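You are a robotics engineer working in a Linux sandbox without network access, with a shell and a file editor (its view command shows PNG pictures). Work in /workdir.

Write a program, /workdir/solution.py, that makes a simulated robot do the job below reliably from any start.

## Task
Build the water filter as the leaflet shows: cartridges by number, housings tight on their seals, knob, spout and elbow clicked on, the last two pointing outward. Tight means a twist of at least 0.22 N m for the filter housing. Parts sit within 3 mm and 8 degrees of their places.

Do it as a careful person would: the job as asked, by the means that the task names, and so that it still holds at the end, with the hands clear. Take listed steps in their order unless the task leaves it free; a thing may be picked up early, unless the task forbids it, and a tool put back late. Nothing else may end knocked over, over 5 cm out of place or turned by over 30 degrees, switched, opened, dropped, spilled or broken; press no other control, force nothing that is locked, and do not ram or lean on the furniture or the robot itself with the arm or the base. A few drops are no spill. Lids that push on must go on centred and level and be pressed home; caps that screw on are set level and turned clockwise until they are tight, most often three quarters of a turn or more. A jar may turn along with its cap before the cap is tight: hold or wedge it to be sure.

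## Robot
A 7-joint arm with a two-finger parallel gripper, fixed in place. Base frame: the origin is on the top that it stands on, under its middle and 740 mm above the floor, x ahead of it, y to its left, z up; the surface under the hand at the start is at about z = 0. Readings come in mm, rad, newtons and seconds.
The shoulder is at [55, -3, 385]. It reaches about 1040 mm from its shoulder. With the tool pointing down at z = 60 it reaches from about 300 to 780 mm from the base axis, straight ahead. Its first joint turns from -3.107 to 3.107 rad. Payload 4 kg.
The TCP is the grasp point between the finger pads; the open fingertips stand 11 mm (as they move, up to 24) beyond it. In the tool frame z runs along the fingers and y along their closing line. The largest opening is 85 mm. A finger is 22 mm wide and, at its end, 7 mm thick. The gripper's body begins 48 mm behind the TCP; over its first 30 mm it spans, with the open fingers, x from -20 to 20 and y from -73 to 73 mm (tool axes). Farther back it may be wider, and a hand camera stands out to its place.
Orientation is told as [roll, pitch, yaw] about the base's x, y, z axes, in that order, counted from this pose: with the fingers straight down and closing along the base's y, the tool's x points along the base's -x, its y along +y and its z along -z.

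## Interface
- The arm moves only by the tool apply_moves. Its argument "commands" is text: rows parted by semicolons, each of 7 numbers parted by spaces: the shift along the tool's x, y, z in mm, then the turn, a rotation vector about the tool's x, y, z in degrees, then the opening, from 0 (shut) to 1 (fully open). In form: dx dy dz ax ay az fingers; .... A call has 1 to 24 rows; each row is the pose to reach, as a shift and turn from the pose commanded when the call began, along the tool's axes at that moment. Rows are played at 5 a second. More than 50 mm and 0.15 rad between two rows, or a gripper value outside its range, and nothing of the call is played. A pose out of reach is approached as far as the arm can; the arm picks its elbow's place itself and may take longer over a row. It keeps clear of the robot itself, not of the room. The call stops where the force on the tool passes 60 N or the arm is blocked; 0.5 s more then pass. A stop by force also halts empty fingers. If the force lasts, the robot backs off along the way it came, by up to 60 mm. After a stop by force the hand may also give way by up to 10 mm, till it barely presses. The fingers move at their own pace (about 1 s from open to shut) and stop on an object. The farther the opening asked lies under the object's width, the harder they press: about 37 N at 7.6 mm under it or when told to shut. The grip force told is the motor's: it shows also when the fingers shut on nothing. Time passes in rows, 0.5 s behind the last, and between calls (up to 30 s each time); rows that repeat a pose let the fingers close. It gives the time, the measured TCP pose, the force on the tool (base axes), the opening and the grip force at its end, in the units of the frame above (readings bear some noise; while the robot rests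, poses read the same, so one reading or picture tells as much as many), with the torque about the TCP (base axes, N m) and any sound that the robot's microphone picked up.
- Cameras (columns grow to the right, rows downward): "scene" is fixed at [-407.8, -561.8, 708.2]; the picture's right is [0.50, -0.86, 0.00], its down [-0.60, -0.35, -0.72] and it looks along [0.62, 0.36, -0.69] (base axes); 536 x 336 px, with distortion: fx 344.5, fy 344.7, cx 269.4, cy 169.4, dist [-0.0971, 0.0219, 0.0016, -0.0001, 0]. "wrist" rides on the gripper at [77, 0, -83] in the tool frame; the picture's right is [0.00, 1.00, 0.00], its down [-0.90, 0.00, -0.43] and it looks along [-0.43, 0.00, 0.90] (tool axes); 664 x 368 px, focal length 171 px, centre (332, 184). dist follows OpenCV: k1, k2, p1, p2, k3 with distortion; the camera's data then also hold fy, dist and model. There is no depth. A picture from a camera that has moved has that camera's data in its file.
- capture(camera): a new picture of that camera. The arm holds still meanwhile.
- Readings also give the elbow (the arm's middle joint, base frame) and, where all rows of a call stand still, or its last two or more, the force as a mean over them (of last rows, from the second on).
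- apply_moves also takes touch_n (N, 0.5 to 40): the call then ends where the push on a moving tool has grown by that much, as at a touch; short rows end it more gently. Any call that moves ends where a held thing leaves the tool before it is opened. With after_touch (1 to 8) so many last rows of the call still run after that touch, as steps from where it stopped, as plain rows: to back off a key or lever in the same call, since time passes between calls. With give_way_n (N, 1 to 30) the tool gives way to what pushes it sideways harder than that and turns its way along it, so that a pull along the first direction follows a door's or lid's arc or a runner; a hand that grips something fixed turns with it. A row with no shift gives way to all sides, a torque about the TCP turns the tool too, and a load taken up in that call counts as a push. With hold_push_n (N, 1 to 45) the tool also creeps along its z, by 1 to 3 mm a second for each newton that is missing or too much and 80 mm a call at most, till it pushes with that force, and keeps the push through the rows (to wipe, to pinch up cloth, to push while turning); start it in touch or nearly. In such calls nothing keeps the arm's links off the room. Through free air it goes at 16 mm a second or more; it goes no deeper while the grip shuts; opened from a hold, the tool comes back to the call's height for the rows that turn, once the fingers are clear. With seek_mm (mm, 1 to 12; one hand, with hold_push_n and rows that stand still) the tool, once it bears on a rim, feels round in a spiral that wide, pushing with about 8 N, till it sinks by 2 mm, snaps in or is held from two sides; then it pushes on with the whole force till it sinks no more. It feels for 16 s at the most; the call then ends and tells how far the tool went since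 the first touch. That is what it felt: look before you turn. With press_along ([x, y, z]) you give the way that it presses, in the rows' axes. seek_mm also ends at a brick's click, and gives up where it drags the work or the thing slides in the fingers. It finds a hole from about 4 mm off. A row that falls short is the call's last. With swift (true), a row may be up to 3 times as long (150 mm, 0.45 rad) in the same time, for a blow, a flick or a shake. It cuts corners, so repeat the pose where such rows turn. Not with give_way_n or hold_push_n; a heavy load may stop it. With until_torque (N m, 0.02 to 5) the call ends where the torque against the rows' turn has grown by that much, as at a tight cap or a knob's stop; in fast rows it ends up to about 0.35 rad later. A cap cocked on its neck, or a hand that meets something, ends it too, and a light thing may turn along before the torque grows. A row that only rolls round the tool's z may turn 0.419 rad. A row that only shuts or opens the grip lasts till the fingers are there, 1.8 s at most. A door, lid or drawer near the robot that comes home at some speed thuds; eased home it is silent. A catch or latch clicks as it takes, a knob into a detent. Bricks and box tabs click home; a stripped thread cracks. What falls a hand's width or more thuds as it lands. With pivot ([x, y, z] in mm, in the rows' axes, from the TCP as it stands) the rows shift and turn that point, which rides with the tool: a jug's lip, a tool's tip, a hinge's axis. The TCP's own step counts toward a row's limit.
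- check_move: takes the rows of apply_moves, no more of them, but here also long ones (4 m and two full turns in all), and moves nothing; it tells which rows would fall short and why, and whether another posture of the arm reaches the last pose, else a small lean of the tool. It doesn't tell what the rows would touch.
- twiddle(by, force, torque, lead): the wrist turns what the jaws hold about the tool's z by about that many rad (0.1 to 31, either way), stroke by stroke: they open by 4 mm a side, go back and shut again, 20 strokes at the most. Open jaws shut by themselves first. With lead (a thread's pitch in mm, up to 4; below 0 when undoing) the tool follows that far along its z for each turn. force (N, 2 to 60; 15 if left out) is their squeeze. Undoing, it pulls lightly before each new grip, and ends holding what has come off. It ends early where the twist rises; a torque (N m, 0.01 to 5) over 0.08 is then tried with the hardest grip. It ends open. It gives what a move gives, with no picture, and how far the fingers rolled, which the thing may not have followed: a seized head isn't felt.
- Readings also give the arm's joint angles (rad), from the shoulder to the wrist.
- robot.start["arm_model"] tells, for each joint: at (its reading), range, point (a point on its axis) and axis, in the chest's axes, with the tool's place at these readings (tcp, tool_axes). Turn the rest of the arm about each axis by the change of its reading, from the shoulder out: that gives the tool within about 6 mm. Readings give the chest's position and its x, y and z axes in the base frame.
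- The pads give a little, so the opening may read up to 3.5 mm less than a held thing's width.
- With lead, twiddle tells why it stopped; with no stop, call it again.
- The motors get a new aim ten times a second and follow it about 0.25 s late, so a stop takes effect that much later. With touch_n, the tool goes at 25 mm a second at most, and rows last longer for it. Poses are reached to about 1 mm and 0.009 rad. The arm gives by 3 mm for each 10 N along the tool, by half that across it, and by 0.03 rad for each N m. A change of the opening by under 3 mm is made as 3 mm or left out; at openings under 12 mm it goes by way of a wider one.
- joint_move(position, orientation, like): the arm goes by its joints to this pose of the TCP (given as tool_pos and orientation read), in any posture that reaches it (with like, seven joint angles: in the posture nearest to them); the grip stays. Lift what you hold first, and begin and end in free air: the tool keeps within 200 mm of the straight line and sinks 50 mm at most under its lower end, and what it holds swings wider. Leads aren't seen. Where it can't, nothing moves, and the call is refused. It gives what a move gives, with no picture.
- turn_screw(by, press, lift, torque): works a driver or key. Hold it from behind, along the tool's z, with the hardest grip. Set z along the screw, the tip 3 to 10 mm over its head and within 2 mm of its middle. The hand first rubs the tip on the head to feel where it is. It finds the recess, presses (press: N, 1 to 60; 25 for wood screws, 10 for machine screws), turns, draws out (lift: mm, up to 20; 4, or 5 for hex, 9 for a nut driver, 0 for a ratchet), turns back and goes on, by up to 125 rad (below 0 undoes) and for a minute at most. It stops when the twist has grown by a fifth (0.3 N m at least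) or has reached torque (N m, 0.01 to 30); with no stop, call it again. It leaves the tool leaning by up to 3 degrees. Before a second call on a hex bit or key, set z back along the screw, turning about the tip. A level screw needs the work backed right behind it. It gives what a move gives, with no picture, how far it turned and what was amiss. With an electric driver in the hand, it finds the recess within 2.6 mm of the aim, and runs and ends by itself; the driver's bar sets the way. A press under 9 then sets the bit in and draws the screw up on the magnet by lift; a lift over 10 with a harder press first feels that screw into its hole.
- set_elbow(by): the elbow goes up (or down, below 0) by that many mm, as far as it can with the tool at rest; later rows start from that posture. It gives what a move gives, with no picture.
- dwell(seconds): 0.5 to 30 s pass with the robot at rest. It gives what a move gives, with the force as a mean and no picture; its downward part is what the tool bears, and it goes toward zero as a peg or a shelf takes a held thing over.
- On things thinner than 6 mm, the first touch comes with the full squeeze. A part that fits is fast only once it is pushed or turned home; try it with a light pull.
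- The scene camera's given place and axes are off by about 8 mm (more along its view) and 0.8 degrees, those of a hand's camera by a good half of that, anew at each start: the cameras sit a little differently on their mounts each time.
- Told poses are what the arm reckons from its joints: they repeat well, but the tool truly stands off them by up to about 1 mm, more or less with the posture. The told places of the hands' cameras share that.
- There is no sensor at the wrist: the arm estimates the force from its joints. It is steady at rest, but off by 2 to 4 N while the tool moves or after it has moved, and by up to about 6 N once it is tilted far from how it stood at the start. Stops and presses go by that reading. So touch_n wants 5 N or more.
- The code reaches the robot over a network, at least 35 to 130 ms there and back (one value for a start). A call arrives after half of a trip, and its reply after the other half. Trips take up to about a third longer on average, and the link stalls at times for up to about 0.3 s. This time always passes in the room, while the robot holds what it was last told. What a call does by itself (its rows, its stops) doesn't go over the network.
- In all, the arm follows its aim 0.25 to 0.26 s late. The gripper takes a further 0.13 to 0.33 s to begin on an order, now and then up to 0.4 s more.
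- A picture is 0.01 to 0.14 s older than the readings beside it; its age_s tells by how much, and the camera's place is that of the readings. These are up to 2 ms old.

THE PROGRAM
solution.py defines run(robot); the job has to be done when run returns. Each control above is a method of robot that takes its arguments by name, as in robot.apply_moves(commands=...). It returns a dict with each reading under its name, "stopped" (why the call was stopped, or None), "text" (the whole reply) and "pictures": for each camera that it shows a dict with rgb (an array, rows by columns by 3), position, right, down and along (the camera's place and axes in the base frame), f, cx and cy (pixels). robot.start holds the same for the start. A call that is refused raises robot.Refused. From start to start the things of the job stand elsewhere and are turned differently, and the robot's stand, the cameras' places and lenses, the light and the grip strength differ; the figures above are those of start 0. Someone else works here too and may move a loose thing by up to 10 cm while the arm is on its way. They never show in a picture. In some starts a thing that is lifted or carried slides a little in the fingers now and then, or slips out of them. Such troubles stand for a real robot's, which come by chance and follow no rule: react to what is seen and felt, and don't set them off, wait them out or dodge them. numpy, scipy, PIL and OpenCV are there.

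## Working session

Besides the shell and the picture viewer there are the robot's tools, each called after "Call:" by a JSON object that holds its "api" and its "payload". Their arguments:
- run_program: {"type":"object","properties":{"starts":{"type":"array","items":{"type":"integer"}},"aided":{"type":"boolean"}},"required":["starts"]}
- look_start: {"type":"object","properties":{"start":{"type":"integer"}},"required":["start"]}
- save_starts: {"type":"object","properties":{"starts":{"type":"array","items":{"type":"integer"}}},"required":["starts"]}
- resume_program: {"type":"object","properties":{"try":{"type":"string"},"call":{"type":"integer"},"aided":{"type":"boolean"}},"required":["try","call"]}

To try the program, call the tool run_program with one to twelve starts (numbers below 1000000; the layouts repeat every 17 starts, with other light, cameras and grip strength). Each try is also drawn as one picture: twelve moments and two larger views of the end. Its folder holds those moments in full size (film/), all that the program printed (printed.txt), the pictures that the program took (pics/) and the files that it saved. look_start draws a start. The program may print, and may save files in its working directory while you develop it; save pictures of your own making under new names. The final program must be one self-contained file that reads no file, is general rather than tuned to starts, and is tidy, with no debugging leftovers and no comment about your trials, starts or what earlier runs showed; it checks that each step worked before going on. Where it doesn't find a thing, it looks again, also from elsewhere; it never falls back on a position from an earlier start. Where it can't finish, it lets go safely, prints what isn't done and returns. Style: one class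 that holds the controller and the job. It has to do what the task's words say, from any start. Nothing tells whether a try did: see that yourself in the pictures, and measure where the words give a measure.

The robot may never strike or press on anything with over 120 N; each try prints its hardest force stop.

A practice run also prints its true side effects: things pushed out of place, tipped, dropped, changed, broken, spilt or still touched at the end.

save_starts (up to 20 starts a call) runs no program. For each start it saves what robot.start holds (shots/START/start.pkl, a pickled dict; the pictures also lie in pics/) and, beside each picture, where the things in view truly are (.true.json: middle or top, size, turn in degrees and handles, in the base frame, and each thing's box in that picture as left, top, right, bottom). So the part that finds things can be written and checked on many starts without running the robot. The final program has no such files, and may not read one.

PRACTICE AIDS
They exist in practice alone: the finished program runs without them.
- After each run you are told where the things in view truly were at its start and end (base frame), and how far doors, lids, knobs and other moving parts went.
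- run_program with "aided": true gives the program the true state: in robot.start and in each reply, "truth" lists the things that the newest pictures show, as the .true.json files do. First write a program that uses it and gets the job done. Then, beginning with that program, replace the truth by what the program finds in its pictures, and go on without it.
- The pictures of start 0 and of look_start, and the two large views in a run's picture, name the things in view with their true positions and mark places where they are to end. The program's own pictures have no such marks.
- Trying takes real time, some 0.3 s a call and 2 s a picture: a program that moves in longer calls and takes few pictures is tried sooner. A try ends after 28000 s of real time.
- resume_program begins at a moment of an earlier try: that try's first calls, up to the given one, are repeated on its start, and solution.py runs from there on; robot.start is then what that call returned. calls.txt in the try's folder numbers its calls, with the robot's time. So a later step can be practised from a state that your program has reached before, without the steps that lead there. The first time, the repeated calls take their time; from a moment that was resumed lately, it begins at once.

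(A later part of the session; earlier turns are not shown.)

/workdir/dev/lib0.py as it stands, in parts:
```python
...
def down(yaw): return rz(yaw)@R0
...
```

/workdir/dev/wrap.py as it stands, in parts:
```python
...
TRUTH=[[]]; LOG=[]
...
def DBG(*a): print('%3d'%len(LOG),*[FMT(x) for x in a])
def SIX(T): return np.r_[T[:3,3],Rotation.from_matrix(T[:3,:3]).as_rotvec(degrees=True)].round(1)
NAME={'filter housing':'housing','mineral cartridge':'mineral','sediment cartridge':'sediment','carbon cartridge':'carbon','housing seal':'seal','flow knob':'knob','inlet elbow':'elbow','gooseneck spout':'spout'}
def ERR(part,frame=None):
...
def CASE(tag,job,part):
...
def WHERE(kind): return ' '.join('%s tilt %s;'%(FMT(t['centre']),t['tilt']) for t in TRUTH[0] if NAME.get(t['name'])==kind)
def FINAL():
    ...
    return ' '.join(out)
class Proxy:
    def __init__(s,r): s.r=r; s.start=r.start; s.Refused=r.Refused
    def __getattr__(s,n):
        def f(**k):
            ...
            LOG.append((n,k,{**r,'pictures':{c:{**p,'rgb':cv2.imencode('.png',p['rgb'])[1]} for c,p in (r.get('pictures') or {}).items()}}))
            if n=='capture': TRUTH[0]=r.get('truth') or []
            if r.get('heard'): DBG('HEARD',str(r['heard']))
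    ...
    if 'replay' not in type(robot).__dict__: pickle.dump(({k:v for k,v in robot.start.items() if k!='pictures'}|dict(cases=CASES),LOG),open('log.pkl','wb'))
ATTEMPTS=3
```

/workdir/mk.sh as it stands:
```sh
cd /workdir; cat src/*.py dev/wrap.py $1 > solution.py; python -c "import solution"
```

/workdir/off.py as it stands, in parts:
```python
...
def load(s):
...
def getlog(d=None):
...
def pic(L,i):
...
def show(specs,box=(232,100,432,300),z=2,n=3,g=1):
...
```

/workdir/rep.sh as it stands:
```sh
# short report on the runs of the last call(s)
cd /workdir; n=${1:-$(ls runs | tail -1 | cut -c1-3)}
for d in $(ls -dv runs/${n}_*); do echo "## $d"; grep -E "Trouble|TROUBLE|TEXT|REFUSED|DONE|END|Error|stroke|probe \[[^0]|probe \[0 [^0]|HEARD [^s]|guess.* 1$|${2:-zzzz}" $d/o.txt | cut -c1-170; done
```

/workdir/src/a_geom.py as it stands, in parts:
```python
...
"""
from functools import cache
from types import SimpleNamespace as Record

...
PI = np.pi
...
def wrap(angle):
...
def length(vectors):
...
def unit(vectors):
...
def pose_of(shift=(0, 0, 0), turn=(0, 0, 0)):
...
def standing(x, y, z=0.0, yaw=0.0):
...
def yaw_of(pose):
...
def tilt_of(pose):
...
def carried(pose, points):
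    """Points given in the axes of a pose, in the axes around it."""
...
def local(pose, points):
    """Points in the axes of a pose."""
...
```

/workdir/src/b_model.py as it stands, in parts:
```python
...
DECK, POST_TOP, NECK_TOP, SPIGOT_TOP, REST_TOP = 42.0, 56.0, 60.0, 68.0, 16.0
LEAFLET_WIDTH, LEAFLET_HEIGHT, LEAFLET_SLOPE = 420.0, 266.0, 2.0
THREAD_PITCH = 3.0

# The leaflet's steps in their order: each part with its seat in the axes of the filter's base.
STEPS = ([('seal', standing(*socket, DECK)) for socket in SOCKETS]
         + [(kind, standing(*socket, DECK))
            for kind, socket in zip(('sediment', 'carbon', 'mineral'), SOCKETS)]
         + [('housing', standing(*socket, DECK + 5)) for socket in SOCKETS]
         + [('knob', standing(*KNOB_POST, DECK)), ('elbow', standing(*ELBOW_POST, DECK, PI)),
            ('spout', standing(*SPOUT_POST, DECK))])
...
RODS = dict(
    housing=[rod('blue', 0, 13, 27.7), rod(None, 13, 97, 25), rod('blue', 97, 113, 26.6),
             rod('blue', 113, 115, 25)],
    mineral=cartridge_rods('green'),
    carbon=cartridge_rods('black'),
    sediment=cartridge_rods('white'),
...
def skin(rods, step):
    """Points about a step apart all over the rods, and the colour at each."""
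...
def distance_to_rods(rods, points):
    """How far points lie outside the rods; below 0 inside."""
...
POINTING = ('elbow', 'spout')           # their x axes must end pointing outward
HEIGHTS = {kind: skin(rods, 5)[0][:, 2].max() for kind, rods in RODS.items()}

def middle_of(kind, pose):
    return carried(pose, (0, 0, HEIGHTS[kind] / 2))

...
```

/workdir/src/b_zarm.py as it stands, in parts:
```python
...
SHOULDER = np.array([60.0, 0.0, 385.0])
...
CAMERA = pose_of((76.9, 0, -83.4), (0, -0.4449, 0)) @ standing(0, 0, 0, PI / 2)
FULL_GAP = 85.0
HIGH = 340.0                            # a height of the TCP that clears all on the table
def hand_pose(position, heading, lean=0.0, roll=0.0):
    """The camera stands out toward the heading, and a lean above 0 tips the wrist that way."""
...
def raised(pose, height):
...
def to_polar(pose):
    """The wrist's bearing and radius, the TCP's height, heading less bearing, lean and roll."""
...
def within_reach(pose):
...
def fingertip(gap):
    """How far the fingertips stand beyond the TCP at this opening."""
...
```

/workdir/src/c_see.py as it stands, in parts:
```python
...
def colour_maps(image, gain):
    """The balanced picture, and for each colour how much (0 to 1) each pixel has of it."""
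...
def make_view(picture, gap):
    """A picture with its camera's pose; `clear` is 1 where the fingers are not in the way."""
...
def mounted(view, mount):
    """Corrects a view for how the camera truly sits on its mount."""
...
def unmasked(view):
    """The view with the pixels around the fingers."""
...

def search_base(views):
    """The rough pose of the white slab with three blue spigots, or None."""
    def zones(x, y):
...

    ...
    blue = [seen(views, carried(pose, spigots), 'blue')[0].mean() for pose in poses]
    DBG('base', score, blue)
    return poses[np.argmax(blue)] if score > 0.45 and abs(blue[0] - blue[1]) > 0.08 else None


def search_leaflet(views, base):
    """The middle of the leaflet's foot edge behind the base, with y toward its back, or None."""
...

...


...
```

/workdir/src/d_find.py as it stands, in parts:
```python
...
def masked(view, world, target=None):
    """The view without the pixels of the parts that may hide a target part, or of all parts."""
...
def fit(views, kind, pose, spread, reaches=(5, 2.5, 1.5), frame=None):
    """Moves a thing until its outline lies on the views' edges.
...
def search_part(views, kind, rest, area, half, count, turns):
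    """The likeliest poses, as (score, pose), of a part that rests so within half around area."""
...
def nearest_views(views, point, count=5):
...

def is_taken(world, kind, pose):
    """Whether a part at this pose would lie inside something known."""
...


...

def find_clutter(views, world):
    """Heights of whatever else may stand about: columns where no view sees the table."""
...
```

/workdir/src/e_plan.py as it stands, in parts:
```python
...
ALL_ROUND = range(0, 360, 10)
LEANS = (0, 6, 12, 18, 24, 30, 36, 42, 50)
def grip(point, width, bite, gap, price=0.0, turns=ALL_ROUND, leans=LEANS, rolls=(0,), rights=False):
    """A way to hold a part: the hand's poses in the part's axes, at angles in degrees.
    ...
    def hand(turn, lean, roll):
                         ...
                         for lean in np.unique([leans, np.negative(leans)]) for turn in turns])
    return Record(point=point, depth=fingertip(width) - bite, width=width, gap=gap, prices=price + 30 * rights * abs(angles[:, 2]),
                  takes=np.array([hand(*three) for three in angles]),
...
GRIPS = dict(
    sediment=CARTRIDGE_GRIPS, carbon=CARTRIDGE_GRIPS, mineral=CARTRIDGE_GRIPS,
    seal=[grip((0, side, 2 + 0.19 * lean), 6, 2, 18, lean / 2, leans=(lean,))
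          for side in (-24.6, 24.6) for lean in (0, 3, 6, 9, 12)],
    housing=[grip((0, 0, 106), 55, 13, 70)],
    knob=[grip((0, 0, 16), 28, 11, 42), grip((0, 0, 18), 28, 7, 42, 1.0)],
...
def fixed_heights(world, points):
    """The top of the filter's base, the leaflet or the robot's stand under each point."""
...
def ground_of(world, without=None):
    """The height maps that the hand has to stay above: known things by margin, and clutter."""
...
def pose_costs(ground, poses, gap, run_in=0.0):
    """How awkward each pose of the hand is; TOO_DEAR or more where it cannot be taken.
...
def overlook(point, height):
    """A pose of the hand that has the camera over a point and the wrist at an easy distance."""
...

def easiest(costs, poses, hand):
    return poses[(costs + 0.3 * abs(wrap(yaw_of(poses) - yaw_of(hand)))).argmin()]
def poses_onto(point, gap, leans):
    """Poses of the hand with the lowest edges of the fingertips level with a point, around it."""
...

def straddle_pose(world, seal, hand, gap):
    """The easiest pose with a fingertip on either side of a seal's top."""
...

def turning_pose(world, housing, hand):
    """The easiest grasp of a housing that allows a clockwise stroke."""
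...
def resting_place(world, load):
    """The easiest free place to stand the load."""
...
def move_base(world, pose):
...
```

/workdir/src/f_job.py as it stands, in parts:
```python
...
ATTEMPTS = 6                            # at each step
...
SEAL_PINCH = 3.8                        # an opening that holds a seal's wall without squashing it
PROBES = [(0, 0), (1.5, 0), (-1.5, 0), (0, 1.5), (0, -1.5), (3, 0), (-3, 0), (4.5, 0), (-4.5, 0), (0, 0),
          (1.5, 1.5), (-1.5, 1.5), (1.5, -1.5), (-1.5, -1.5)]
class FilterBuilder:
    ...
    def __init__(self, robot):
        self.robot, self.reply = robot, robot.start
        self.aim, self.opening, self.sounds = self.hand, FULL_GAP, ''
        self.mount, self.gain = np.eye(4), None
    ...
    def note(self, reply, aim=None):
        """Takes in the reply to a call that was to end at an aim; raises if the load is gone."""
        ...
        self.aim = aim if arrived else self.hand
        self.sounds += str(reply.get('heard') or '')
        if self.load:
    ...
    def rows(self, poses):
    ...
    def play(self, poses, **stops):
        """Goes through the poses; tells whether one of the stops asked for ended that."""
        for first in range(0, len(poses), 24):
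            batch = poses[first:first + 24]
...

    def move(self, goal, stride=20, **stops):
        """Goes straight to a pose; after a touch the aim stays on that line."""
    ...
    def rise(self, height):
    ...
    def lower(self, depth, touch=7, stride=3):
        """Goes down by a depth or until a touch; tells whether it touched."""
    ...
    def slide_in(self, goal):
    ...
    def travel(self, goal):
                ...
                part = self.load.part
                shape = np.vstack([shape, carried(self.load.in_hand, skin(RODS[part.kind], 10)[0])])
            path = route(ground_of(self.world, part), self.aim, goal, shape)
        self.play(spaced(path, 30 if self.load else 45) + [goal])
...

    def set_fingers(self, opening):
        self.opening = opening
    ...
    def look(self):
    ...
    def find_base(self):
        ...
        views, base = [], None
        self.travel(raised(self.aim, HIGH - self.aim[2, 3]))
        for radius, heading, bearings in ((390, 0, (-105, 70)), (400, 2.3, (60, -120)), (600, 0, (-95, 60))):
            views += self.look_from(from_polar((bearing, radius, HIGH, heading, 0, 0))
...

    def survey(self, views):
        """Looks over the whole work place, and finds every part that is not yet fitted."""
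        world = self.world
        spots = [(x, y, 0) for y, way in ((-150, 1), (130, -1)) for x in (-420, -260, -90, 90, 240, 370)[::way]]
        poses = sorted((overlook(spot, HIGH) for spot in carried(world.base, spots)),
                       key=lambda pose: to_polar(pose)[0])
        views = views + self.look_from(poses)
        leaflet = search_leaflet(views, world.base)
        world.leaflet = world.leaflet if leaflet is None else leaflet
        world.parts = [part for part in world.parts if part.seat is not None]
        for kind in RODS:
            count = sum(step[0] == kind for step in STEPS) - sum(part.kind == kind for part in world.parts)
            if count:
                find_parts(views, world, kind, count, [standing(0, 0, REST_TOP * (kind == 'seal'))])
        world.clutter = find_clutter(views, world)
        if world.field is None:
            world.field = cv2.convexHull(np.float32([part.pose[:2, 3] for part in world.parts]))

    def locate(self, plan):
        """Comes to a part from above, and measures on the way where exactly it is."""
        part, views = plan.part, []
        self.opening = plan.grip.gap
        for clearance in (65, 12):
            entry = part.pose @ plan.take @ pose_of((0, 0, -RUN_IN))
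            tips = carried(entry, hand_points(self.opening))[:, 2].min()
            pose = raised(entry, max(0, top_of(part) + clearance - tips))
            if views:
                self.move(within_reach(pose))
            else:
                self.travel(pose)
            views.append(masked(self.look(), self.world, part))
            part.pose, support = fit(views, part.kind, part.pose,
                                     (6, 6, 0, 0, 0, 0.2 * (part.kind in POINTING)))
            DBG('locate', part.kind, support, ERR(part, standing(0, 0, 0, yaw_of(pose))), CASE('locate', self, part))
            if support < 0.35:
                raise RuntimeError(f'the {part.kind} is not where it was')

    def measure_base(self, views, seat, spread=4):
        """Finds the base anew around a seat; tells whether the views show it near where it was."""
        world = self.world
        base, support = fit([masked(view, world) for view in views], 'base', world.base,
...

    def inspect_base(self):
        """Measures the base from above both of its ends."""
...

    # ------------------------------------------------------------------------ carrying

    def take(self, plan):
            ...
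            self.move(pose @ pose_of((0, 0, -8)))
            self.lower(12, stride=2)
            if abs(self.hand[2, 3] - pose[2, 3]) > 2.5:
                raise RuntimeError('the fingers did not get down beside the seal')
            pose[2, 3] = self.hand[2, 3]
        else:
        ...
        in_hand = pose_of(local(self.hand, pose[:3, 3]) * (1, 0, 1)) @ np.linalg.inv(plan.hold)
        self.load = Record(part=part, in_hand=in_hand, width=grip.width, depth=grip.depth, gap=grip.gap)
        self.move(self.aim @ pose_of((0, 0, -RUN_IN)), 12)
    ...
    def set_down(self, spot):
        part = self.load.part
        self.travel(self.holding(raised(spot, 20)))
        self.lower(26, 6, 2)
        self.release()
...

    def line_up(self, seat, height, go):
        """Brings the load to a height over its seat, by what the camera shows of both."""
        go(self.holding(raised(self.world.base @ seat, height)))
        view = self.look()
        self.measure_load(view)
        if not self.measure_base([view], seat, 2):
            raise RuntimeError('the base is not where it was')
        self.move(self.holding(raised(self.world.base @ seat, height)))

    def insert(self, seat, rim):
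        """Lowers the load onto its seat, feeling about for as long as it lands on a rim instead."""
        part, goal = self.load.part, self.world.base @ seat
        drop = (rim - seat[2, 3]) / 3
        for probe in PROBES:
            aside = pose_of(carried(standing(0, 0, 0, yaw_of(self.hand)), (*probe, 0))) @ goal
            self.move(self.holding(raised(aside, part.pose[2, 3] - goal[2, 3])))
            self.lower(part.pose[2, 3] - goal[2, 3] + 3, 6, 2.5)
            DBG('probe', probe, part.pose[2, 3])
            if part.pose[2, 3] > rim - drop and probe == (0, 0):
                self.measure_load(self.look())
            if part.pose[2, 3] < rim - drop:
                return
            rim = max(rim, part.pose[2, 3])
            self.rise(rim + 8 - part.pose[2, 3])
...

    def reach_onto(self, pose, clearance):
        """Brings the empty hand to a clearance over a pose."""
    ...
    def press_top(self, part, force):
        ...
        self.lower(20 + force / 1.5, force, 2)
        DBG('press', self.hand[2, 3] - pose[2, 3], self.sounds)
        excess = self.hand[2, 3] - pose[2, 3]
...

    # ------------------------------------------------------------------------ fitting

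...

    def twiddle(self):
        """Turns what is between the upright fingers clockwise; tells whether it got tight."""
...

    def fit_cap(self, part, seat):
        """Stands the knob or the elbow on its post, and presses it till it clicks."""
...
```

```bash
cd /workdir && ls runs/020_start4 runs/020_start4/film | head -30; grep -h HEARD runs/020_*/o.txt | cut -c5- | sort | uniq -c; python - <<'E'
exec(open('off.py').read())
S,L=getlog('020_start7'); S2,L2=getlog('020_start4')
show([(L,94),(L,74),(L,85),(L2,73),(L2,167),(L2,64)],(232,120,432,290),2,3)
print([t['name'] for t in L2[3][2].get('truth',[])] , set(t['name'] for l in L2 if not isinstance(l[2],str) for t in l[2].get('truth') or []))
E
```

```text
runs/020_start4:
calls.txt
film
film.png
log.pkl
o.txt
pics
printed.txt
solution.py

runs/020_start4/film:
00_0s.png
01_18s.png
02_37s.png
03_60s.png
04_77s.png
05_109s.png
06_123s.png
07_148s.png
08_189s.png
09_225s.png
10_253s.png
11_303s.png
     12 HEARD snap
['water filter base', 'housing seal', 'sediment cartridge', 'housing seal', 'carbon cartridge', 'housing seal', 'mineral cartridge', 'filter housing', 'filter housing', 'filter housing', 'gooseneck spout', 'inlet elbow', 'flow knob'] {'mineral cartridge', 'filter housing', 'spare tap body', 'new cartridge', 'seal rest', 'scrap tray', 'water filter base', 'gooseneck spout', 'inlet elbow', 'housing seal', 'flow knob', 'sediment cartridge', 'leaflet', 'carbon cartridge'}
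```

View /workdir/v/a.png

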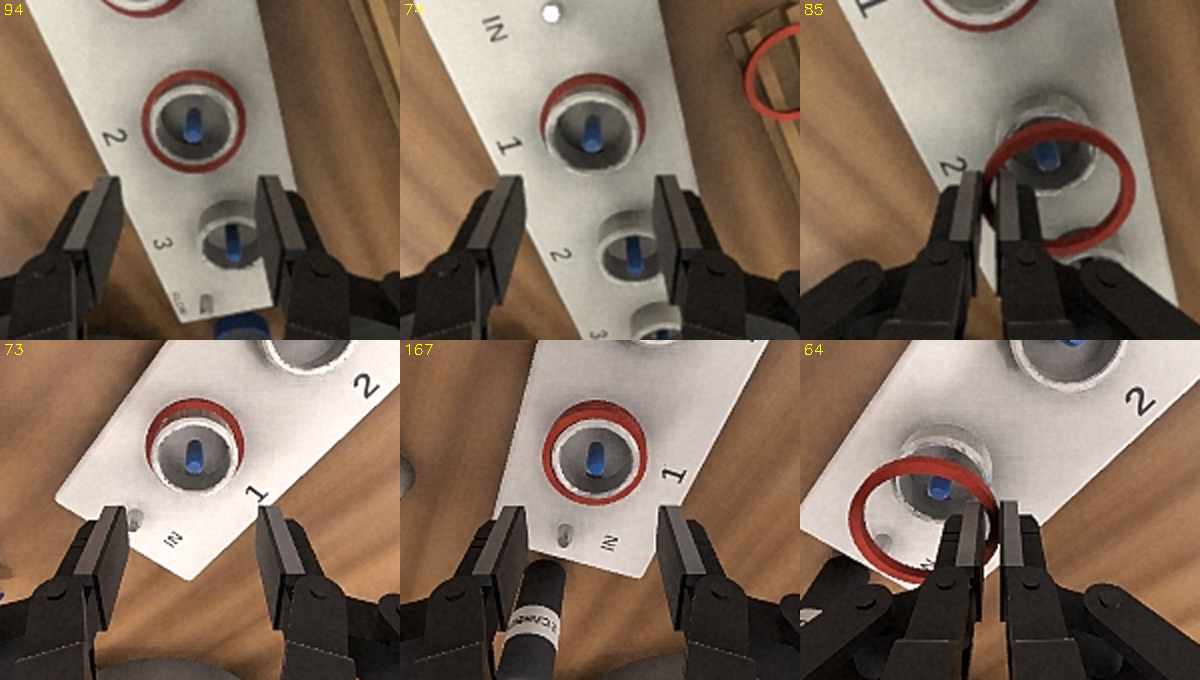

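View /workdir/start0/pics/000_scene.png

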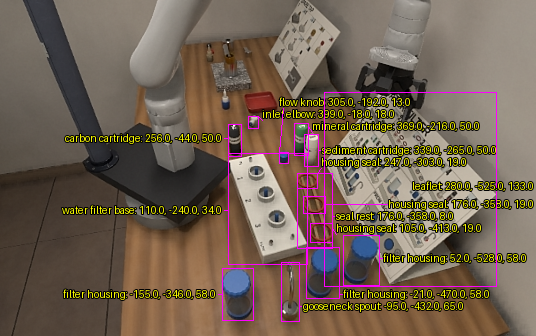

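```bash
cd /workdir && grep -n -A28 "plan mineral" runs/020_start3/o.txt | cut -c1-150 | head -50; grep -h " load " runs/020_start{0,1,3,8}/o.txt | grep -v seal | sort -k3,3 | cut -c5-110
```

```text
36:143 plan mineral 0 [0 0 86] [0.71 385.8 90.5 0.04 0 0] 1
37-145 locate mineral 0.88 true [0.4 -0.5 0] tilt 0 
38-147 locate mineral 0.9 true [0.5 -0.4 0] tilt 0 
39-153 load mineral 0.78 [-0 0.1 -17.9 -0 0] true [-0.2 -0.2 -19.3] tilt 0 
40-153 base 0.95 [-0.44 0]
41-156 probe [0 0] 60.8
42-157 load mineral 0.39 [0 0 -6.6 0 0] true [0.1 0.4 -18.8] tilt 0 
43-160 probe [1.5 0] 60.7
44-163 probe [-1.5 0] 61.1
45-166 probe [0 1.5] 61.1
46-169 probe [0 -1.5] 61
47-172 probe [3 0] 61
48-175 probe [-3 0] 61.4
49-178 probe [4.5 0] 61.5
50-181 probe [-4.5 0] 61.5
51-184 probe [0 0] 61.1
52-185 load mineral 0.36 [0 0 -1.9 0 0] true [-0.1 -0.2 -19.1] tilt 0 
53-188 probe [1.5 1.5] 61
54-191 probe [-1.5 1.5] 61.1
55-194 probe [1.5 -1.5] 61.2
56-197 probe [-1.5 -1.5] 61.1
57-Trouble: the mineral did not go onto its seat
58-199 TROUBLE 0 [557.2 -132.2 159.2] [557 -132 100] tilt 1;
59-228 leaflet 0.82
60-228 guess elbow 0.79 [350.3 560.1 -0] 0
61-228 guess elbow 0.74 [35.1 267.9 -0] 0
62:228 plan mineral 0 [0 0 86] [-0.52 366.3 90.5 0.05 0 0] 1
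63-231 locate mineral 0.88 true [0.2 0.5 0] tilt 0 
64-233 locate mineral 0.91 true [0.2 0.5 0] tilt 0 
65-239 load mineral 0.68 [0 -0 0.4 0 0] true [-0 -0.2 0.2] tilt 0 
66-239 base 0.97 [0.28 -1.11]
67-242 probe [0 0] 41.9
68-244 plan housing 0 [0 0 106] [-0.67 569.8 113.4 0.02 0 0] 1
69-246 locate housing 0.8 true [0.3 0.2 0.5] tilt 0 
70-248 locate housing 0.75 true [0.4 0.2 0.5] tilt 0 
71-254 load housing 0.65 [0 0.4 0.7 0 -0] true [0.8 0.4 0.6] tilt 0 
72-254 base 1 [0.09 -0.37]
73-257 load housing 0.64 [0 0.4 0.5 0 -0] true [0.7 0.3 0.1] tilt 0 
74-257 base 1 [-0.25 0.24]
75-260 probe [0 0] 53
76-266 twiddle 12.7 e to the torque asked for
77-272 base 0.89 [0.16 -0.99]
78-275 press -0.7 
79-276 plan housing 0.07 [0 0 106] [-0.42 690 113.4 0.64 0 0] 1
80-278 locate housing 0.78 true [0.9 -0.2 0.5] tilt 0 
81-280 locate housing 0.77 true [0.9 -0 0.5] tilt 0 
82-284 TEXT apply_moves stopped in row 5: the held thing left the tool; the commanded pose is now the measured one
83-Trouble: the housing slipped out of the fingers
84-285 TROUBLE 0 [690.5 -280.4 148.6] [442 -8 104] tilt 0; [693 -289 60] tilt 5; [753 -210 58] tilt 0;
85-310 leaflet 0.8
load carbon 0.43 [0 -0 2.4 -0 -0] true [0.4 -0.1 0.6] tilt 0 
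load carbon 0.42 [-0 0.4 1.4 -0 -0] true [-0.9 -0.3 -0] tilt 0 
load carbon 0.56 [0 -0.2 0.5 -0 -0] true [0.5 -0.5 0.5] tilt 0 
load carbon 0.42 [-0 -0.4 1.9 0 0] true [0.4 0.8 -0.2] tilt 0 
load elbow 0.06 [-0 0 5.2 0 -0] true [0.1 0.4 0.6] tilt 2 yaw -3 
load elbow 0.31 [0 0.2 -0.1 -0 0] true [0.2 1.3 -0.1] tilt 0 yaw -1 
load elbow 0.2 [-0 -0.1 0.4 -0 -0] true [1.4 -1.1 0.1] tilt 2 yaw 3 
load elbow 0.12 [0 -1 -0.3 0 -0] true [0.8 -1.3 -0.5] tilt 2 yaw 3 
load elbow 0.28 [0 0.1 0.1 -0 -0] true [-0.5 0.2 0.1] tilt 0 yaw -1 
load housing 0.69 [-0 -0.2 1.2 -0 0] true [0.3 -1.1 0.6] tilt 1 
load housing 0.5 [-0 -0.1 0.6 0 -0] true [0.4 0 -0.6] tilt 0 
load housing 0.58 [-0 -0 0.6 0 0] true [0.6 0.2 0.4] tilt 0 
load housing 0.63 [0 -0.2 0.6 0 0] true [0.4 -0.8 -0.1] tilt 1 
load housing 0.54 [0 -0.5 0.8 -0 0] true [-0.1 0.1 0.1] tilt 0 
load housing 0.61 [-0 -0.1 0.5 0 -0] true [0.4 0.9 -0.6] tilt 0 
load housing 0.61 [0 0.2 -0.2 -0 -0] true [0.2 0 0.4] tilt 0 
load housing 0.6 [-0 -0.2 0.9 -0 -0] true [-0.4 0.7 -0.1] tilt 0 
load housing 0.48 [-0 0.1 -0.2 0 0] true [1.2 0 0.7] tilt 0 
load housing 0.51 [0 0.4 0.5 -0 0] true [0.8 0.5 0.2] tilt 0 
load housing 0.61 [0 0.8 0.6 -0 -0] true [0.4 0.4 0.8] tilt 0 
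load housing 0.59 [-0 -0 0.5 -0 0] true [0.1 0.7 -0.5] tilt 0 
load housing 0.57 [0 0.3 0.3 0 0] true [0.4 -0.5 0.6] tilt 0 
load housing 0.55 [0 0.2 0.5 0 0] true [-0.3 0.7 0.2] tilt 0 
load housing 0.58 [0 -0.2 1.1 0 -0] true [0.3 -0.2 0.9] tilt 1 
load housing 0.43 [0 -0.2 0.6 0 -0] true [0.4 -1.1 0.2] tilt 0 
load housing 0.65 [0 0.4 0.7 0 -0] true [0.8 0.4 0.6] tilt 0 
load housing 0.64 [0 0.4 0.5 0 -0] true [0.7 0.3 0.1] tilt 0 
load housing 0.57 [0 0 0.9 -0 -0] true [0.4 -0.1 0.7] tilt 0 
load housing 0.45 [-0 0.1 1.2 0 -0] true [0.8 -0.1 0.4] tilt 0 
load housing 0.6 [0 0.4 0.7 0 -0] true [0.7 0.2 0.5] tilt 0 
load housing 0.5 [0 0.1 0.5 -0 -0] true [0.5 0.5 -0.1] tilt 0 
load housing 0.5 [0 0.1 -0 0 0] true [0.7 0.1 0.3] tilt 0 
load housing 0.41 [0 0.2 0.2 0 -0] true [0.5 -0.4 -0.3] tilt 0 
load knob 0.89 [0 0.1 1.1 -0 -0] true [-0.3 0.2 -0] tilt 0 
load knob 0.84 [0 0.3 0.5 0 -0] true [0.2 1 -0.4] tilt 0 
load knob 0.93 [-0 -0 0.1 -0 0] true [0.4 -0.4 0.2] tilt 0 
load knob 0.89 [0 -0.2 -0.2 0 0] true [0.8 0.6 0.3] tilt 0 
load mineral 0.74 [0 0.2 0.3 -0 0] true [-0.5 0 -0.3] tilt 0 
load mineral 0.74 [0 -0 0.6 -0 -0] true [0 -0.6 0.4] tilt 0 
load mineral 0.78 [-0 0.1 -17.9 -0 0] true [-0.2 -0.2 -19.3] tilt 0 
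load mineral 0.77 [0 -0.1 -0.7 -0 0] true [0.5 0.1 -0.4] tilt 0 
load mineral 0.39 [0 0 -6.6 0 0] true [0.1 0.4 -18.8] tilt 0 
load mineral 0.36 [0 0 -1.9 0 0] true [-0.1 -0.2 -19.1] tilt 0 
load mineral 0.68 [0 -0 0.4 0 0] true [-0 -0.2 0.2] tilt 0 
load sediment 0.34 [0 -0.3 0.9 0 0] true [-0.4 -0.2 0.5] tilt 0 
load sediment 0.31 [-0 -0.1 0.6 0 0] true [-0.4 0.1 -0.2] tilt 0 
load sediment 0.34 [0 0 0.9 -0 0] true [-0.1 -0 0.1] tilt 0 
load sediment 0.37 [-0 0 1 0 0] true [-0 0.6 0.2] tilt 0 
load spout 0.24 [0 2.4 2.8 0 -0] true [-1.7 0.1 -1] tilt 0 yaw -0 
load spout 0.41 [0 2.7 4.4 -0 -0] true [-1.4 -1.2 -0.6] tilt 0 yaw -1 
load spout 0.1 [-0 0 -0.6 -0 0] true [-0.9 0.7 -0.6] tilt 0 yaw -0 
load spout 0.17 [-0 3 3.7 -0 0] true [0.3 0.1 -0.9] tilt 0 yaw 1 
```

```bash
cd /workdir && grep -hE "(locate|plan|load) (elbow|spout)|DONE" runs/01[6-9]_*/o.txt runs/020_*/o.txt | cut -c5-125 | grep -E "elbow|DONE" | sed 's/sed.*elb/elb/' | tail -48; for k in seal sediment carbon mineral housing knob elbow spout; do echo -n "$k "; grep -h "locate $k" runs/019_*/o.txt runs/020_*/o.txt | awk '{print $4}' | sort -n | head -8 | tr '\n' ' '; echo; done
```

```text
plan elbow 0.8 [25 0 26] [0.65 542.9 41.6 0.56 0 0] 1
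locate elbow 0.8 true [1 0 0] tilt 0 yaw -0
locate elbow 0.79 true [1.1 -0.1 -0.1] tilt 0 yaw -0
load elbow 0.32 [0.8 0] true [0.2 -0.4 -0.7] tilt 0 yaw 1
load elbow 0.32 [0.6 -0.3] true [0.5 -0.5 -0.1] tilt 0 yaw 1
plan elbow 13.1 [25 0 26] [-0.06 323.4 41.6 0.15 0 0] 0
locate elbow 0.61 true [0.1 -0.7 0] tilt 0 yaw -1 
locate elbow 0.59 true [-0.2 -0.7 0] tilt 0 yaw -0 
plan elbow 5.72 [25 0 26] [0.1 417.4 41.1 1.47 0.1 0.21] 1
locate elbow 0.72 true [-0.3 0.2 0] tilt 0 yaw -1 
locate elbow 0.65 true [-0.3 0.6 0] tilt 0 yaw -0 
load elbow 0.31 [0 0.2 -0.1 -0 0] true [0.2 1.3 -0.1] tilt 0 yaw -1 
DONE elb 1/y-1 spo 2/y0
plan elbow 12.5 [25 0 26] [0.55 253.7 40.1 -0.97 0.42 0.1] 1
locate elbow 0.82 true [0.2 -0.2 0] tilt 0 yaw -2 
locate elbow 0.73 true [0.6 -0.3 0] tilt 0 yaw -3 
load elbow 0.06 [-0 0 5.2 0 -0] true [0.1 0.4 0.6] tilt 2 yaw -3 
DONE elb 1/y-1 spo 1/y0
plan elbow 6.59 [25 0 26] [0.41 249 41.2 1.82 0 0.21] 1
locate elbow 0.68 true [-0.3 0.1 0] tilt 0 yaw -2 
locate elbow 0.69 true [-0.2 0.4 0] tilt 0 yaw -2 
load elbow 0.28 [0 0.1 0.1 -0 -0] true [-0.5 0.2 0.1] tilt 0 yaw -1 
DONE elb 0/y0 spo 1/y1
plan elbow 36.8 [25 0 26] [0.09 309.8 36.9 1.98 -0.52 0.63] 0
locate elbow 0.93 true [0.5 -0.9 0] tilt 0 yaw -1 
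locate elbow 0.84 true [0.3 -1 0] tilt 0 yaw -1 
plan elbow 28.6 [25 0 26] [0.4 314.5 37.5 1.61 -0.1 0.73] 1
locate elbow 0.42 true [2.2 -1.2 0] tilt 0 yaw 3 
locate elbow 0.61 true [0.5 -0.5 0] tilt 0 yaw -0 
load elbow 0.2 [-0 -0.1 0.4 -0 -0] true [1.4 -1.1 0.1] tilt 2 yaw 3 
load elbow 0.12 [0 -1 -0.3 0 -0] true [0.8 -1.3 -0.5] tilt 2 yaw 3 
DONE elb 0/y5 spo 1/y-1
seal 0.83 0.83 0.84 0.85 0.85 0.85 0.86 0.87 
sediment 0.58 0.6 0.69 0.71 0.73 0.74 0.74 0.75 
carbon 0.72 0.74 0.81 0.82 0.84 0.85 0.9 0.91 
mineral 0.85 0.86 0.86 0.87 0.88 0.88 0.88 0.89 
housing 0.62 0.64 0.68 0.7 0.7 0.71 0.71 0.71 
knob 0.49 0.87 0.89 0.92 0.94 0.96 0.96 0.98 
elbow 0.42 0.59 0.61 0.61 0.65 0.68 0.69 0.72 
spout 0.41 0.42 0.45 0.48 0.67 0.69 0.71 0.75 
```

```bash
cd /workdir && cat > t20.py <<'E'
exec(open('off.py').read())
def cview(L,c):
    v=mounted(make_view(pic(L,c['i']),c['gap']),c['mount']); v.maps=colour_maps(v.image,c['gain']); return v
if __name__=='__main__':
  out=[]
  for d in sorted(glob.glob('runs/020_*')):
    S,L=getlog('/workdir/'+d)
    for c in S['cases']:
        if c['tag']!='load' or c['kind'] in('seal','housing','knob'): continue
        v=unmasked(cview(L,c)); fr=standing(*c['hand'][:3,3],yaw_of(c['hand']))
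        s=[fit([v],c['kind'],raised(c['pose'],-z),(0.3,0.3,0,0,0,0),(2,1.5),fr)[1] for z in range(-8,31,2)]
        out.append('%s %s %s'%(c['kind'][:3],d[-2:],' '.join('%2d'%(100*x)+'|'*(i in(3,4)) for i,x in enumerate(s))))
  print('\n'.join(sorted(out)))
E
time python t20.py
```

```text
car t0 42 40 43 40| 43| 43 24 26 28 25 23 24 18 18 18 19 18 18 17 19
car t1 38 40 41 43| 44| 43 28 23 26 23 21 20 20 19 23 19 20 26 23 27
car t3 36 36 38 48| 58| 59 41 26 23 25 25 25 20 20 16 20 20 25 29 31
car t8 40 40 42 41| 41| 43 43 27 26 31 27 23 22 23 23 18 16 17 23 22
elb t0  1  3  9 30| 30| 19 14  4  3  3  0  0  4  6 14  4  3  0  0  0
elb t1 11 11 15 20| 11|  8  7 12  9  4 11  5  4  4  4  4  4  4  2  4
elb t3  4  9 12 28| 26| 22 20  3  4  0  0  1  1  6  3  7  4  7  6  1
elb t8  1  5  6 22| 20| 21 11  2  2  0  0  0  0  0  0  1  0  0  0  0
elb t8  7 10  6 12| 14| 12  6  5  5  2  0  0  0  0  0  1  0  0  2  5
min t0 51 51 50 67| 79| 79 51 44 38 33 30 25 27 22 19 21 17 23 20 18
min t1 53 53 57 66| 75| 86 71 59 39 37 35 32 34 34 28 28 28 30 30 22
min t3 19 19 19 16| 20| 26 40 44 45 44 48 51 75 80 82 82 67 54 34 27
min t3 20 31 33 34| 34| 39 40 41 42 49 45 37 63 69 70 68 45 34 31 33
min t3 22 23 24 22| 37| 36 39 37 42 43 45 52 62 62 65 68 38 40 31 31
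min t3 41 49 48 60| 75| 78 68 46 30 31 30 25 25 24 19 18 19 20 11 17
min t8 51 50 51 57| 79| 81 68 55 54 38 31 36 32 27 24 25 22 26 22 19
sed t0 13 12 15 32| 36| 19 14  6  7  7 11 17 15 18 18 20 19 20 21 21
sed t1 19 19 20 32| 33| 22 24 30 30 18 19 19 15 20 13 12 18 17 16 17
sed t3 21 22 23 28| 29| 31 20 21 11 12 12  9 19 17 17 17 17 13 10  9
sed t8 18 20 21 36| 40| 26 21 19 14 13 11 11 17 14 20 18 18 21 23 20
spo t0 23 20 24 22| 14|  6  2  2  0  0  0  0  2  0  2  0  2  0  0  0
spo t1 18 20 20 14| 12|  5  0  2  2  2  6  6  6  6  4  4  4  6  6  6
spo t3  4 12 21 28| 18| 20  8  4  4  6  8  8  6  6  4  6  6  6  4  6
spo t8  4  8 12 12| 12| 10  6  4  4  4  6  4  6  4  6  6  4  6  4  4
real	0m7.306s
user	0m7.182s
sys	0m0.211s
```

```bash
cd /workdir && cp -r src src_v1 && python - <<'E'
import re
def sub(f,a,b,n=1):
    s=open(f).read(); assert a in s,(f,a); open(f,'w').write(s.replace(a,b) if n==0 else s.replace(a,b,n))
def between(f,a,b,new):
    s=open(f).read(); i=s.index(a); j=s.index(b,i) if b else len(s); open(f,'w').write(s[:i]+new+s[j:])
open('ed.py','w').write('''
def sub(f,a,b,n=1):
    f='/workdir/'+f; s=open(f).read(); assert a in s,(f,a); open(f,'w').write(s.replace(a,b) if n==0 else s.replace(a,b,n))
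def span(f,a,b,new):
    f='/workdir/'+f; s=open(f).read(); i=s.index(a); j=s.index(b,i) if b else len(s); open(f,'w').write(s[:i]+new+s[j:])
J,P,F,C,M,A='src/f_job.py','src/e_plan.py','src/d_find.py','src/c_see.py','src/b_model.py','src/b_zarm.py'
''')
exec(open('ed.py').read())
span(M,"def middle_of",None,'''def new_part(kind, pose):
    """A loose part; once it is on the filter's base, seat is its pose in the base's axes."""
    return Record(kind=kind, pose=pose, seat=None)


def middle_of(part):
    return carried(part.pose, (0, 0, HEIGHTS[part.kind] / 2))


def points_of(part):
    return carried(part.pose, skin(RODS[part.kind], 6)[0])


def top_of(part):
    return points_of(part)[:, 2].max()


def usual_rests(kind):
    return [standing(0, 0, REST_TOP * (kind == 'seal'))]


def odd_rests(kind):
    """How a part may have come to rest after it slipped or was moved."""
    if kind == 'seal':
        return [standing(0, 0, level) for level in (0, DECK, NECK_TOP)]
    return [standing(0, 0, LOOSE_HOUSING if kind == 'housing' else DECK)]

''')
sub(M,"THREAD_PITCH = 3.0\n","THREAD_PITCH = 3.0\nLOOSE_HOUSING = 53.0                    # the height of a housing's foot before it is screwed on\n")
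span(F,"def is_taken","def find_clutter",'''def is_possible(world, part):
    """Whether a part would neither float nor lie inside something known."""
    points = points_of(part)
    heights = points[:, 2] - fixed_heights(world, points)
    if (heights < -6).mean() > 0.2 or heights.min() > 25 or length(middle_of(part) - SHOULDER) > 950:
        return False
    others = [other for other in world.parts if other.kind == part.kind
              or 'seal' not in (part.kind, other.kind) and (part.kind != 'housing' or other.seat is None)]
    return all(distance_to_rods(RODS[other.kind], local(other.pose, points)).min() > -2.2
               and length(middle_of(other) - middle_of(part)) > 15 for other in others)


def guess_parts(views, world, kind, rests):
    """Parts of a kind that the views seem to show resting in these ways, as (merit, part)."""
    guesses = []
    for rest in rests:
        turns = 36 if kind in POINTING or 0.1 < tilt_of(rest) < 3 else 1
        for score, pose in search_part(views, kind, rest, world.base @ standing(-40, 20), (540, 330),
                                       10, turns):
            part = new_part(kind, pose)
            near = nearest_views(views, middle_of(part))
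            if score > 0.2 and near and is_possible(world, part):
                part.pose, support = fit(near, kind, pose, (8, 8, 0, 0, 0, 0.3 * (turns > 1)), (3, 1.5))
                guesses.append((score + support, part))
    return sorted(guesses, key=lambda guess: -guess[0])


def is_lacking(world, kind):
    return sum(step[0] == kind for step in STEPS) > sum(part.kind == kind for part in world.parts)


def part_on(world, kind, seat):
    """The part that has been put on a seat or is seen to lie there, if any."""
    for part in world.parts:
        offset = np.linalg.inv(world.base @ seat) @ part.pose
        if part.kind == kind and length(offset[:2, 3]) < 4 and offset[2, 3] < 12:
            if part.seat is None and kind not in POINTING:
                part.seat, part.pose = seat, world.base @ seat
            return part if part.seat is not None else None
    return None


''')
sub(P,"def easiest(",'''def close_poses(world, point):
    """Two easy poses of the open hand from which the camera sees a point from different sides."""
    poses = np.array([within_reach(hand_pose((*point[:2], height), heading) @ pose_of((-15, 0, 0)))
                      for height in (point[2] + 80, point[2] + 140, HIGH)
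                      for heading in np.radians(ALL_ROUND)])
    eyes = poses @ CAMERA
    x, y, z = np.array([local(eye, point) for eye in eyes]).T
    costs = pose_costs(ground_of(world), poses, FULL_GAP) + z / 30
    costs += 20 * ((abs(x) > z) | (y < -0.85 * z) | (y > 0.1 * z))
    sides = unit(eyes[:, :2, 3] - point[:2])
    pairs = costs + costs[:, None] + 8 * np.maximum(sides @ sides.T, -0.5)
    return poses[list(np.unravel_index(pairs.argmin(), pairs.shape))]


def easiest(''')
span(P,"def straddle_pose","def turning_pose",'''def straddle_pose(world, seal, gap, way):
    """The easiest pose with a fingertip on either side of a seal's top, about along a way."""
    poses = poses_onto(carried(seal.pose, (0, 0, HEIGHTS['seal'])), gap, LEANS[:4])
    return poses[(pose_costs(ground_of(world, seal), poses, gap) - 10 * abs(poses[:, :2, 1] @ way)).argmin()]


''')
sub(C,'''def search_base(views):
    """The rough pose of the white slab with three blue spigots, or None."""''','''def search_base(views, former=None):
    """The rough pose of the white slab, or None; its blue spigots or a former pose tell its ends apart."""''')
sub(C,"    DBG('base', score, blue)\n","    if former is not None:\n        blue = [pose[:2, 0] @ former[:2, 0] for pose in poses]\n")
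s=open(C).read(); i=s.index("def search_base"); j=s.index("def search_leaflet")
open(C,'w').write(s[:i]+s[i:j].replace("blue =","votes =").replace("argmax(blue)","argmax(votes)").replace("blue[","votes[")+s[j:])

span(J,"PROBES =","\n\nclass",'''STRADDLE = 50.5                         # an opening that passes a neck but not its seal
SURE, DOUBTFUL = 1.2, 0.5               # merits of a guess from afar
# Where a part is lowered in turn, from its seat's middle; the second try measures the rim's height.
PROBES = [(0, 0), (0, 4.5), (0, 0), (1.5, 0), (-1.5, 0), (0, 1.5), (0, -1.5), (3, 0), (-3, 0),
          (4.5, 0), (-4.5, 0), (1.5, 1.5), (-1.5, 1.5), (1.5, -1.5), (-1.5, -1.5)]
''')
span(J,"        for first in range(0, len(poses), 24):","    def move(",'''        while poses:
            batch, poses = poses[:24], poses[24:]
            self.note(self.robot.apply_moves(commands=self.rows(batch), **stops), batch[-1])
            if 'left the tool' in str(self.reply['stopped']):
                passed = length((np.array(batch) - self.hand)[:, :3, 3]).argmin()
                poses = batch[passed:] + poses
            elif self.reply['stopped']:
                if stops:
                    return True
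                raise RuntimeError(self.reply['stopped'])
        return False

''')
span(J,"    def survey(","    def locate(",'''    def survey(self, views):
        """Looks over the whole work place, and finds every part that is not yet on the base."""
        world = self.world
        spots = [(x, y, 0) for y, way in ((-150, 1), (130, -1)) for x in (-420, -260, -90, 90, 240, 370)[::way]]
        poses = sorted((overlook(spot, HIGH) for spot in carried(world.base, spots)),
                       key=lambda pose: to_polar(pose)[0])
        views = views + self.look_from(poses)
        world.parts = [part for part in world.parts if part.seat is not None]
        self.track_base(views)
        leaflet = search_leaflet(views, world.base)
        world.leaflet = world.leaflet if leaflet is None else leaflet
        doubts = []
        for kind in filter(partial(is_lacking, world), RODS):
            for merit, part in guess_parts(views, world, kind, usual_rests(kind)):
                if merit < SURE:
                    doubts.append((merit, part))
                elif is_lacking(world, kind) and is_possible(world, part):
                    world.parts.append(part)
                    DBG('sure', kind, merit, ISIT(part))
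        world.clutter = find_clutter(views, world)
        self.settle(doubts)
        for kind in filter(partial(is_lacking, world), RODS):
            self.settle(guess_parts(views, world, kind, odd_rests(kind)))
        world.clutter = find_clutter(views, world)
        if world.field is None:
            world.field = cv2.convexHull(np.float32([part.pose[:2, 3] for part in world.parts]))

    def settle(self, doubts):
        """Takes a close look at doubtful guesses while parts of their kinds are lacking."""
        world = self.world
        for merit, part in sorted(doubts, key=lambda doubt: -doubt[0]):
            if merit > DOUBTFUL and (is_lacking(world, part.kind) or EXTRA(merit)) and is_possible(world, part):
                part.pose, support = self.examine(part)
                DBG('doubt', part.kind, merit, support, local(world.base, part.pose[:3, 3]), ISIT(part))
                if support > 0.45 and is_possible(world, part) and is_lacking(world, part.kind):
                    world.parts.append(part)

    def examine(self, part):
        """Looks at a part from near and from two sides; gives its pose and how much of it shows."""
        poses = sorted(close_poses(self.world, middle_of(part)),
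                       key=lambda pose: abs(to_polar(pose)[3] - to_polar(self.hand)[3]))
        self.opening = FULL_GAP
        views = [masked(view, self.world, part) for view in self.look_from(poses)]
        turn = 0.3 * (part.kind in POINTING or tilt_of(part.pose) > 0.5)
        level = fit(views, part.kind, part.pose, (6, 6, 0, 0, 0, turn))
        askew = fit(views, part.kind, part.pose, (6, 6, 10, 0.3, 0.3, turn), (10, 6, 3, 1.5))
        DBG('examine', part.kind, level[1], askew[1], SIX(np.linalg.inv(part.pose) @ askew[0]), CASE('examine', self, part))
        return askew if askew[1] > max(level[1] + 0.12, 0.6) else level

''')
span(J,"    def inspect_base(","    # ------------------------------------------------------------------------ carrying",'''    def track_base(self, views):
        """Finds the base in views from afar, even if it has been moved."""
        def near():
            return nearest_views(views, self.world.base[:3, 3])

        if not self.measure_base(near(), np.eye(4)):
            base = search_base(views, self.world.base)
            if base is not None:
                move_base(self.world, base)
            if not self.measure_base(near(), np.eye(4), 10):
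                raise RuntimeError("the filter's base was not found")

    def inspect_base(self):
        """Measures the base from above both of its ends."""
        ends = carried(self.world.base, [(-130, 0, 0), (130, 0, 0)])
        ends = sorted(ends, key=lambda end: length(end - self.hand[:3, 3]))
        if not self.measure_base(self.look_from(overlook(end, 230) for end in ends), np.eye(4)):
            raise RuntimeError('the base is not where it was')

''')
sub(J,'''            self.lower(12, stride=2)
            if abs(self.hand[2, 3] - pose[2, 3]) > 2.5:
                raise RuntimeError('the fingers did not get down beside the seal')
''','''            if not self.lower(12, stride=2):
                self.move(pose)
            if self.hand[2, 3] - pose[2, 3] > 2.5:
                raise RuntimeError('the fingers did not get down beside the seal')
''')
sub(J,"width=grip.width, depth=grip.depth, gap","width=grip.width, gap")
sub(P,"point=point, depth=fingertip(width) - bite, ","point=point, ")
sub(J,'''raised(spot, 20)))
        self.lower(26, 6, 2)''','''raised(spot, SLIDE + 5)))
        self.lower(SLIDE + 10, 6, 2)''')
sub(J,'''                shape = np.vstack([shape, carried(self.load.in_hand, skin(RODS[part.kind], 10)[0])])
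''','''                points = points_of(part)
                shape = np.vstack([shape, local(self.hand, points), local(self.hand, points - (0, 0, SLIDE))])
''')
sub(J,"STRADDLE =","SLIDE = 30.0                            # how far a part may slide down in the fingers\nSTRADDLE =")
span(J,"    def line_up(","    def reach_onto",'''    def line_up(self, seat, height, go):
        """Brings the load to a height over its seat, by what the camera shows of the base."""
        go(self.holding(raised(self.world.base @ seat, height)))
        if not self.measure_base([self.look()], seat, 2):
            raise RuntimeError('the base is not where it was')
        DBG('load', self.load.part.kind, ERR(self.load.part, standing(0, 0, 0, yaw_of(self.hand))))
        self.move(self.holding(raised(self.world.base @ seat, height)))

    def insert(self, seat, foot, rim):
        """Lowers the load to the height of its foot, feeling about while it lands on a rim instead."""
        part, goal, depth = self.load.part, self.world.base @ seat, rim - foot
        for probe in PROBES:
            aside = pose_of(carried(standing(0, 0, 0, yaw_of(self.hand)), (*probe, 0))) @ goal
            self.move(self.holding(raised(aside, part.pose[2, 3] - goal[2, 3])))
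            self.lower(part.pose[2, 3] - foot + 4, 6, 2.5)
            DBG('probe', probe, part.pose[2, 3])
            if part.pose[2, 3] < rim - depth / 2:
                return
            rim = max(rim, part.pose[2, 3])
            self.rise(depth + 10)
        raise RuntimeError(f'the {part.kind} did not go onto its seat')

''')
span(J,"    # ------------------------------------------------------------------------ fitting","    def twiddle(",'''    def place(self, kind, seat):
        """Fetches a part and leaves it on its seat."""
        seat = self.fetch(kind, seat)
        part = self.load.part
        if kind == 'seal':
            self.line_up(seat, 45, self.travel)
            self.lower(part.pose[2, 3] - NECK_TOP - 0.5)
        elif kind == 'housing':
            self.line_up(seat, HEIGHTS['carbon'] + SLIDE, self.travel)
            self.line_up(seat, 35, self.slide_in)
            self.insert(seat, LOOSE_HOUSING, NECK_TOP)
        elif kind in CARTRIDGES:
            self.line_up(seat, SPIGOT_TOP - DECK + SLIDE, self.travel)
            self.insert(seat, DECK, NECK_TOP)
        else:
            self.line_up(seat, POST_TOP - DECK + SLIDE, self.travel)
            self.insert(seat, DECK + 1, POST_TOP)
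        for force in (22, 30):
            if kind == 'spout' and not self.clicked:
                self.lower(25, force, 2)
                DBG('press', part.pose[2, 3], self.clicked)
        self.release()
        part.pose, part.seat = self.world.base @ seat, seat
        self.rise(50)
        return part

    # ------------------------------------------------------------------------ fastening

    def seat_seal(self, seal):
        """Pushes the seal down its neck while it is seen to hang; tells whether it is down."""
        for turn in (0, 1, -1, 0, None):
            pose, support = self.examine(seal)
            DBG('seated', top_of(new_part('seal', pose)) - top_of(seal), ERR(seal))
            if support < 0.45 or length(pose[:2, 3] - seal.pose[:2, 3]) > 5:
                break
            if top_of(new_part('seal', pose)) < top_of(seal) + 3:
                return True
            if turn is not None:
                way = carried(standing(0, 0, 0, turn), pose[:3, 2])[:2]
                pose, self.opening = straddle_pose(self.world, seal, STRADDLE, unit(way)), STRADDLE
                self.reach_onto(pose, 28)
                self.lower(32, 12)
                DBG('straddle', self.hand[2, 3] - pose[2, 3], self.reply['finger_gap'])
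                self.set_fingers(STRADDLE + 10)
                self.rise(40)
        return False

    def tighten(self, housing):
        """Screws a housing on; tells whether it got tight and came down on its seal."""
        pose = turning_pose(self.world, housing, self.hand)
        self.opening = GRIPS['housing'][0].gap
        self.reach_onto(pose, 35)
        self.slide_in(raised(pose, LOOSE_HOUSING - housing.pose[2, 3]))
        tight = self.twiddle() if tilt_of(pose) > PI - 0.01 else self.turn_leaning(housing.pose)
        self.rise(35)
        self.inspect_base()
        return tight and abs(self.press_top(housing, 6)) < 2

''')
span(J,"    def fit_cap(","\n\ndef run",'''    def click_on(self, part):
        """Presses the knob or the elbow down its post; tells whether it clicked."""
        if part.kind == 'elbow' and not self.clicked:
            pose, support = self.examine(part)
            DBG('pointing', np.degrees(wrap(yaw_of(pose) - yaw_of(part.pose))), support, ERR(part))
        for force in (25, 35):
            if self.press_top(part, force) < 2.5 and self.clicked:
                return True
        return False

    def fasten(self, part):
        """Does what is left once a part is on its seat; tells whether it is then fitted."""
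        if part.kind == 'seal':
            return self.seat_seal(part)
        if part.kind == 'housing':
            return self.tighten(part)
        if part.kind == 'spout':
            return self.clicked
        return part.kind in CARTRIDGES or self.click_on(part)

    # ------------------------------------------------------------------------ the whole

    def let_go(self):
        """Gets the hand free and empty after a trouble."""
        if not self.load:
            self.set_fingers(min(FULL_GAP, max(self.opening, self.reply['finger_gap'] + 8)))
        self.rise(45)
        if self.load:
            self.set_down(resting_place(self.world, self.load))

    def do_step(self, kind, seat):
        """Fits one part; after a trouble it looks at everything anew and goes on from there."""
        self.clicked = False
        for attempt in range(ATTEMPTS):
            try:
                if attempt:
                    self.let_go()
                    self.survey([])
                part = part_on(self.world, kind, seat) or self.place(kind, seat)
                if self.fasten(part):
                    return
                part.seat = None
                raise RuntimeError(f'the {kind} does not sit as it should')
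            except self.troubles as trouble:
                print(f'Trouble: {trouble}')
                DBG('TROUBLE', attempt, self.hand[:3, 3], self.look() and WHERE(kind))
        raise RuntimeError(f'the {kind} could not be fitted')

    def build(self):
        left = list(STEPS)
        try:
            self.survey(self.find_base())
            while left:
                self.do_step(*left[0])
                left.pop(0)
        except self.troubles as trouble:
            print(f'Giving up: {trouble}. Not fitted:', ', '.join(kind for kind, _ in left))
        with suppress(*self.troubles):
            self.let_go()
            self.go_high()
        DBG('DONE', self.look_from([overlook(self.world.base[:3, 3], HIGH)]) and FINAL())
''')
sub(J,"self.aim, self.opening, self.sounds = self.hand, FULL_GAP, ''","self.troubles = (RuntimeError, robot.Refused)\n        self.aim, self.opening, self.clicked = self.hand, FULL_GAP, False")
sub(J,"self.sounds += str(reply.get('heard') or '')","self.clicked |= any(sound in str(reply.get('heard')) for sound in ('snap', 'click'))")
sub(J,", self.sounds)",", self.clicked)")
sub(J,"    def set_fingers(",'''    def go_high(self):
        self.travel(raised(self.aim, HIGH - self.aim[2, 3]))
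        self.opening = FULL_GAP

    def set_fingers(''')
sub(J,"        self.travel(raised(self.aim, HIGH - self.aim[2, 3]))\n        for radius","        self.go_high()\n        for radius")
sub(J,"        views = views + self.look_from(poses)","        self.go_high()\n        views = views + self.look_from(poses)")
sub('src/a_geom.py',"from functools import cache\n","from contextlib import suppress\nfrom functools import cache, partial\n")
W='dev/wrap.py'
sub(W,"class Proxy:",'''KNOWN={}; NEXTRA=[0]
def EXTRA(merit):
    NEXTRA[0]+=merit>0.6; return merit>0.6 and len(LOG)<120
def ISIT(part):
    c=middle_of(part); d=[length(c[:2]-p[:2]) for n,v in KNOWN.items() if NAME.get(n)==part.kind for p in v]
    return 'REAL' if d and min(d)<26 else 'FALSE'
def WATCH():
    for t in TRUTH[0]:
        k=KNOWN.setdefault(t['name'],[]); c=np.array(t['centre'],float)
        if all(length(c-p)>6 for p in k):
            if len(k)>=(3 if 'housing' in t['name'] else 1) and t['foot_top_z'][0]<20 and len(LOG)>52:
                DBG('MOVED',t['name'],min(k,key=lambda p:length(c-p)),c,'tilt',t.get('tilt') or 0)
            k.append(c)
class Proxy:''')
sub(W,"TRUTH[0]=r.get('truth') or []","TRUTH[0]=r.get('truth') or []; WATCH()")
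sub(W,"ATTEMPTS=3","ATTEMPTS=4")
sub('rep.sh',"Trouble|","Trouble|Giving|MOVED|straddle|sure.*FALSE|")
E
./mk.sh
```

```text
(no output)
```

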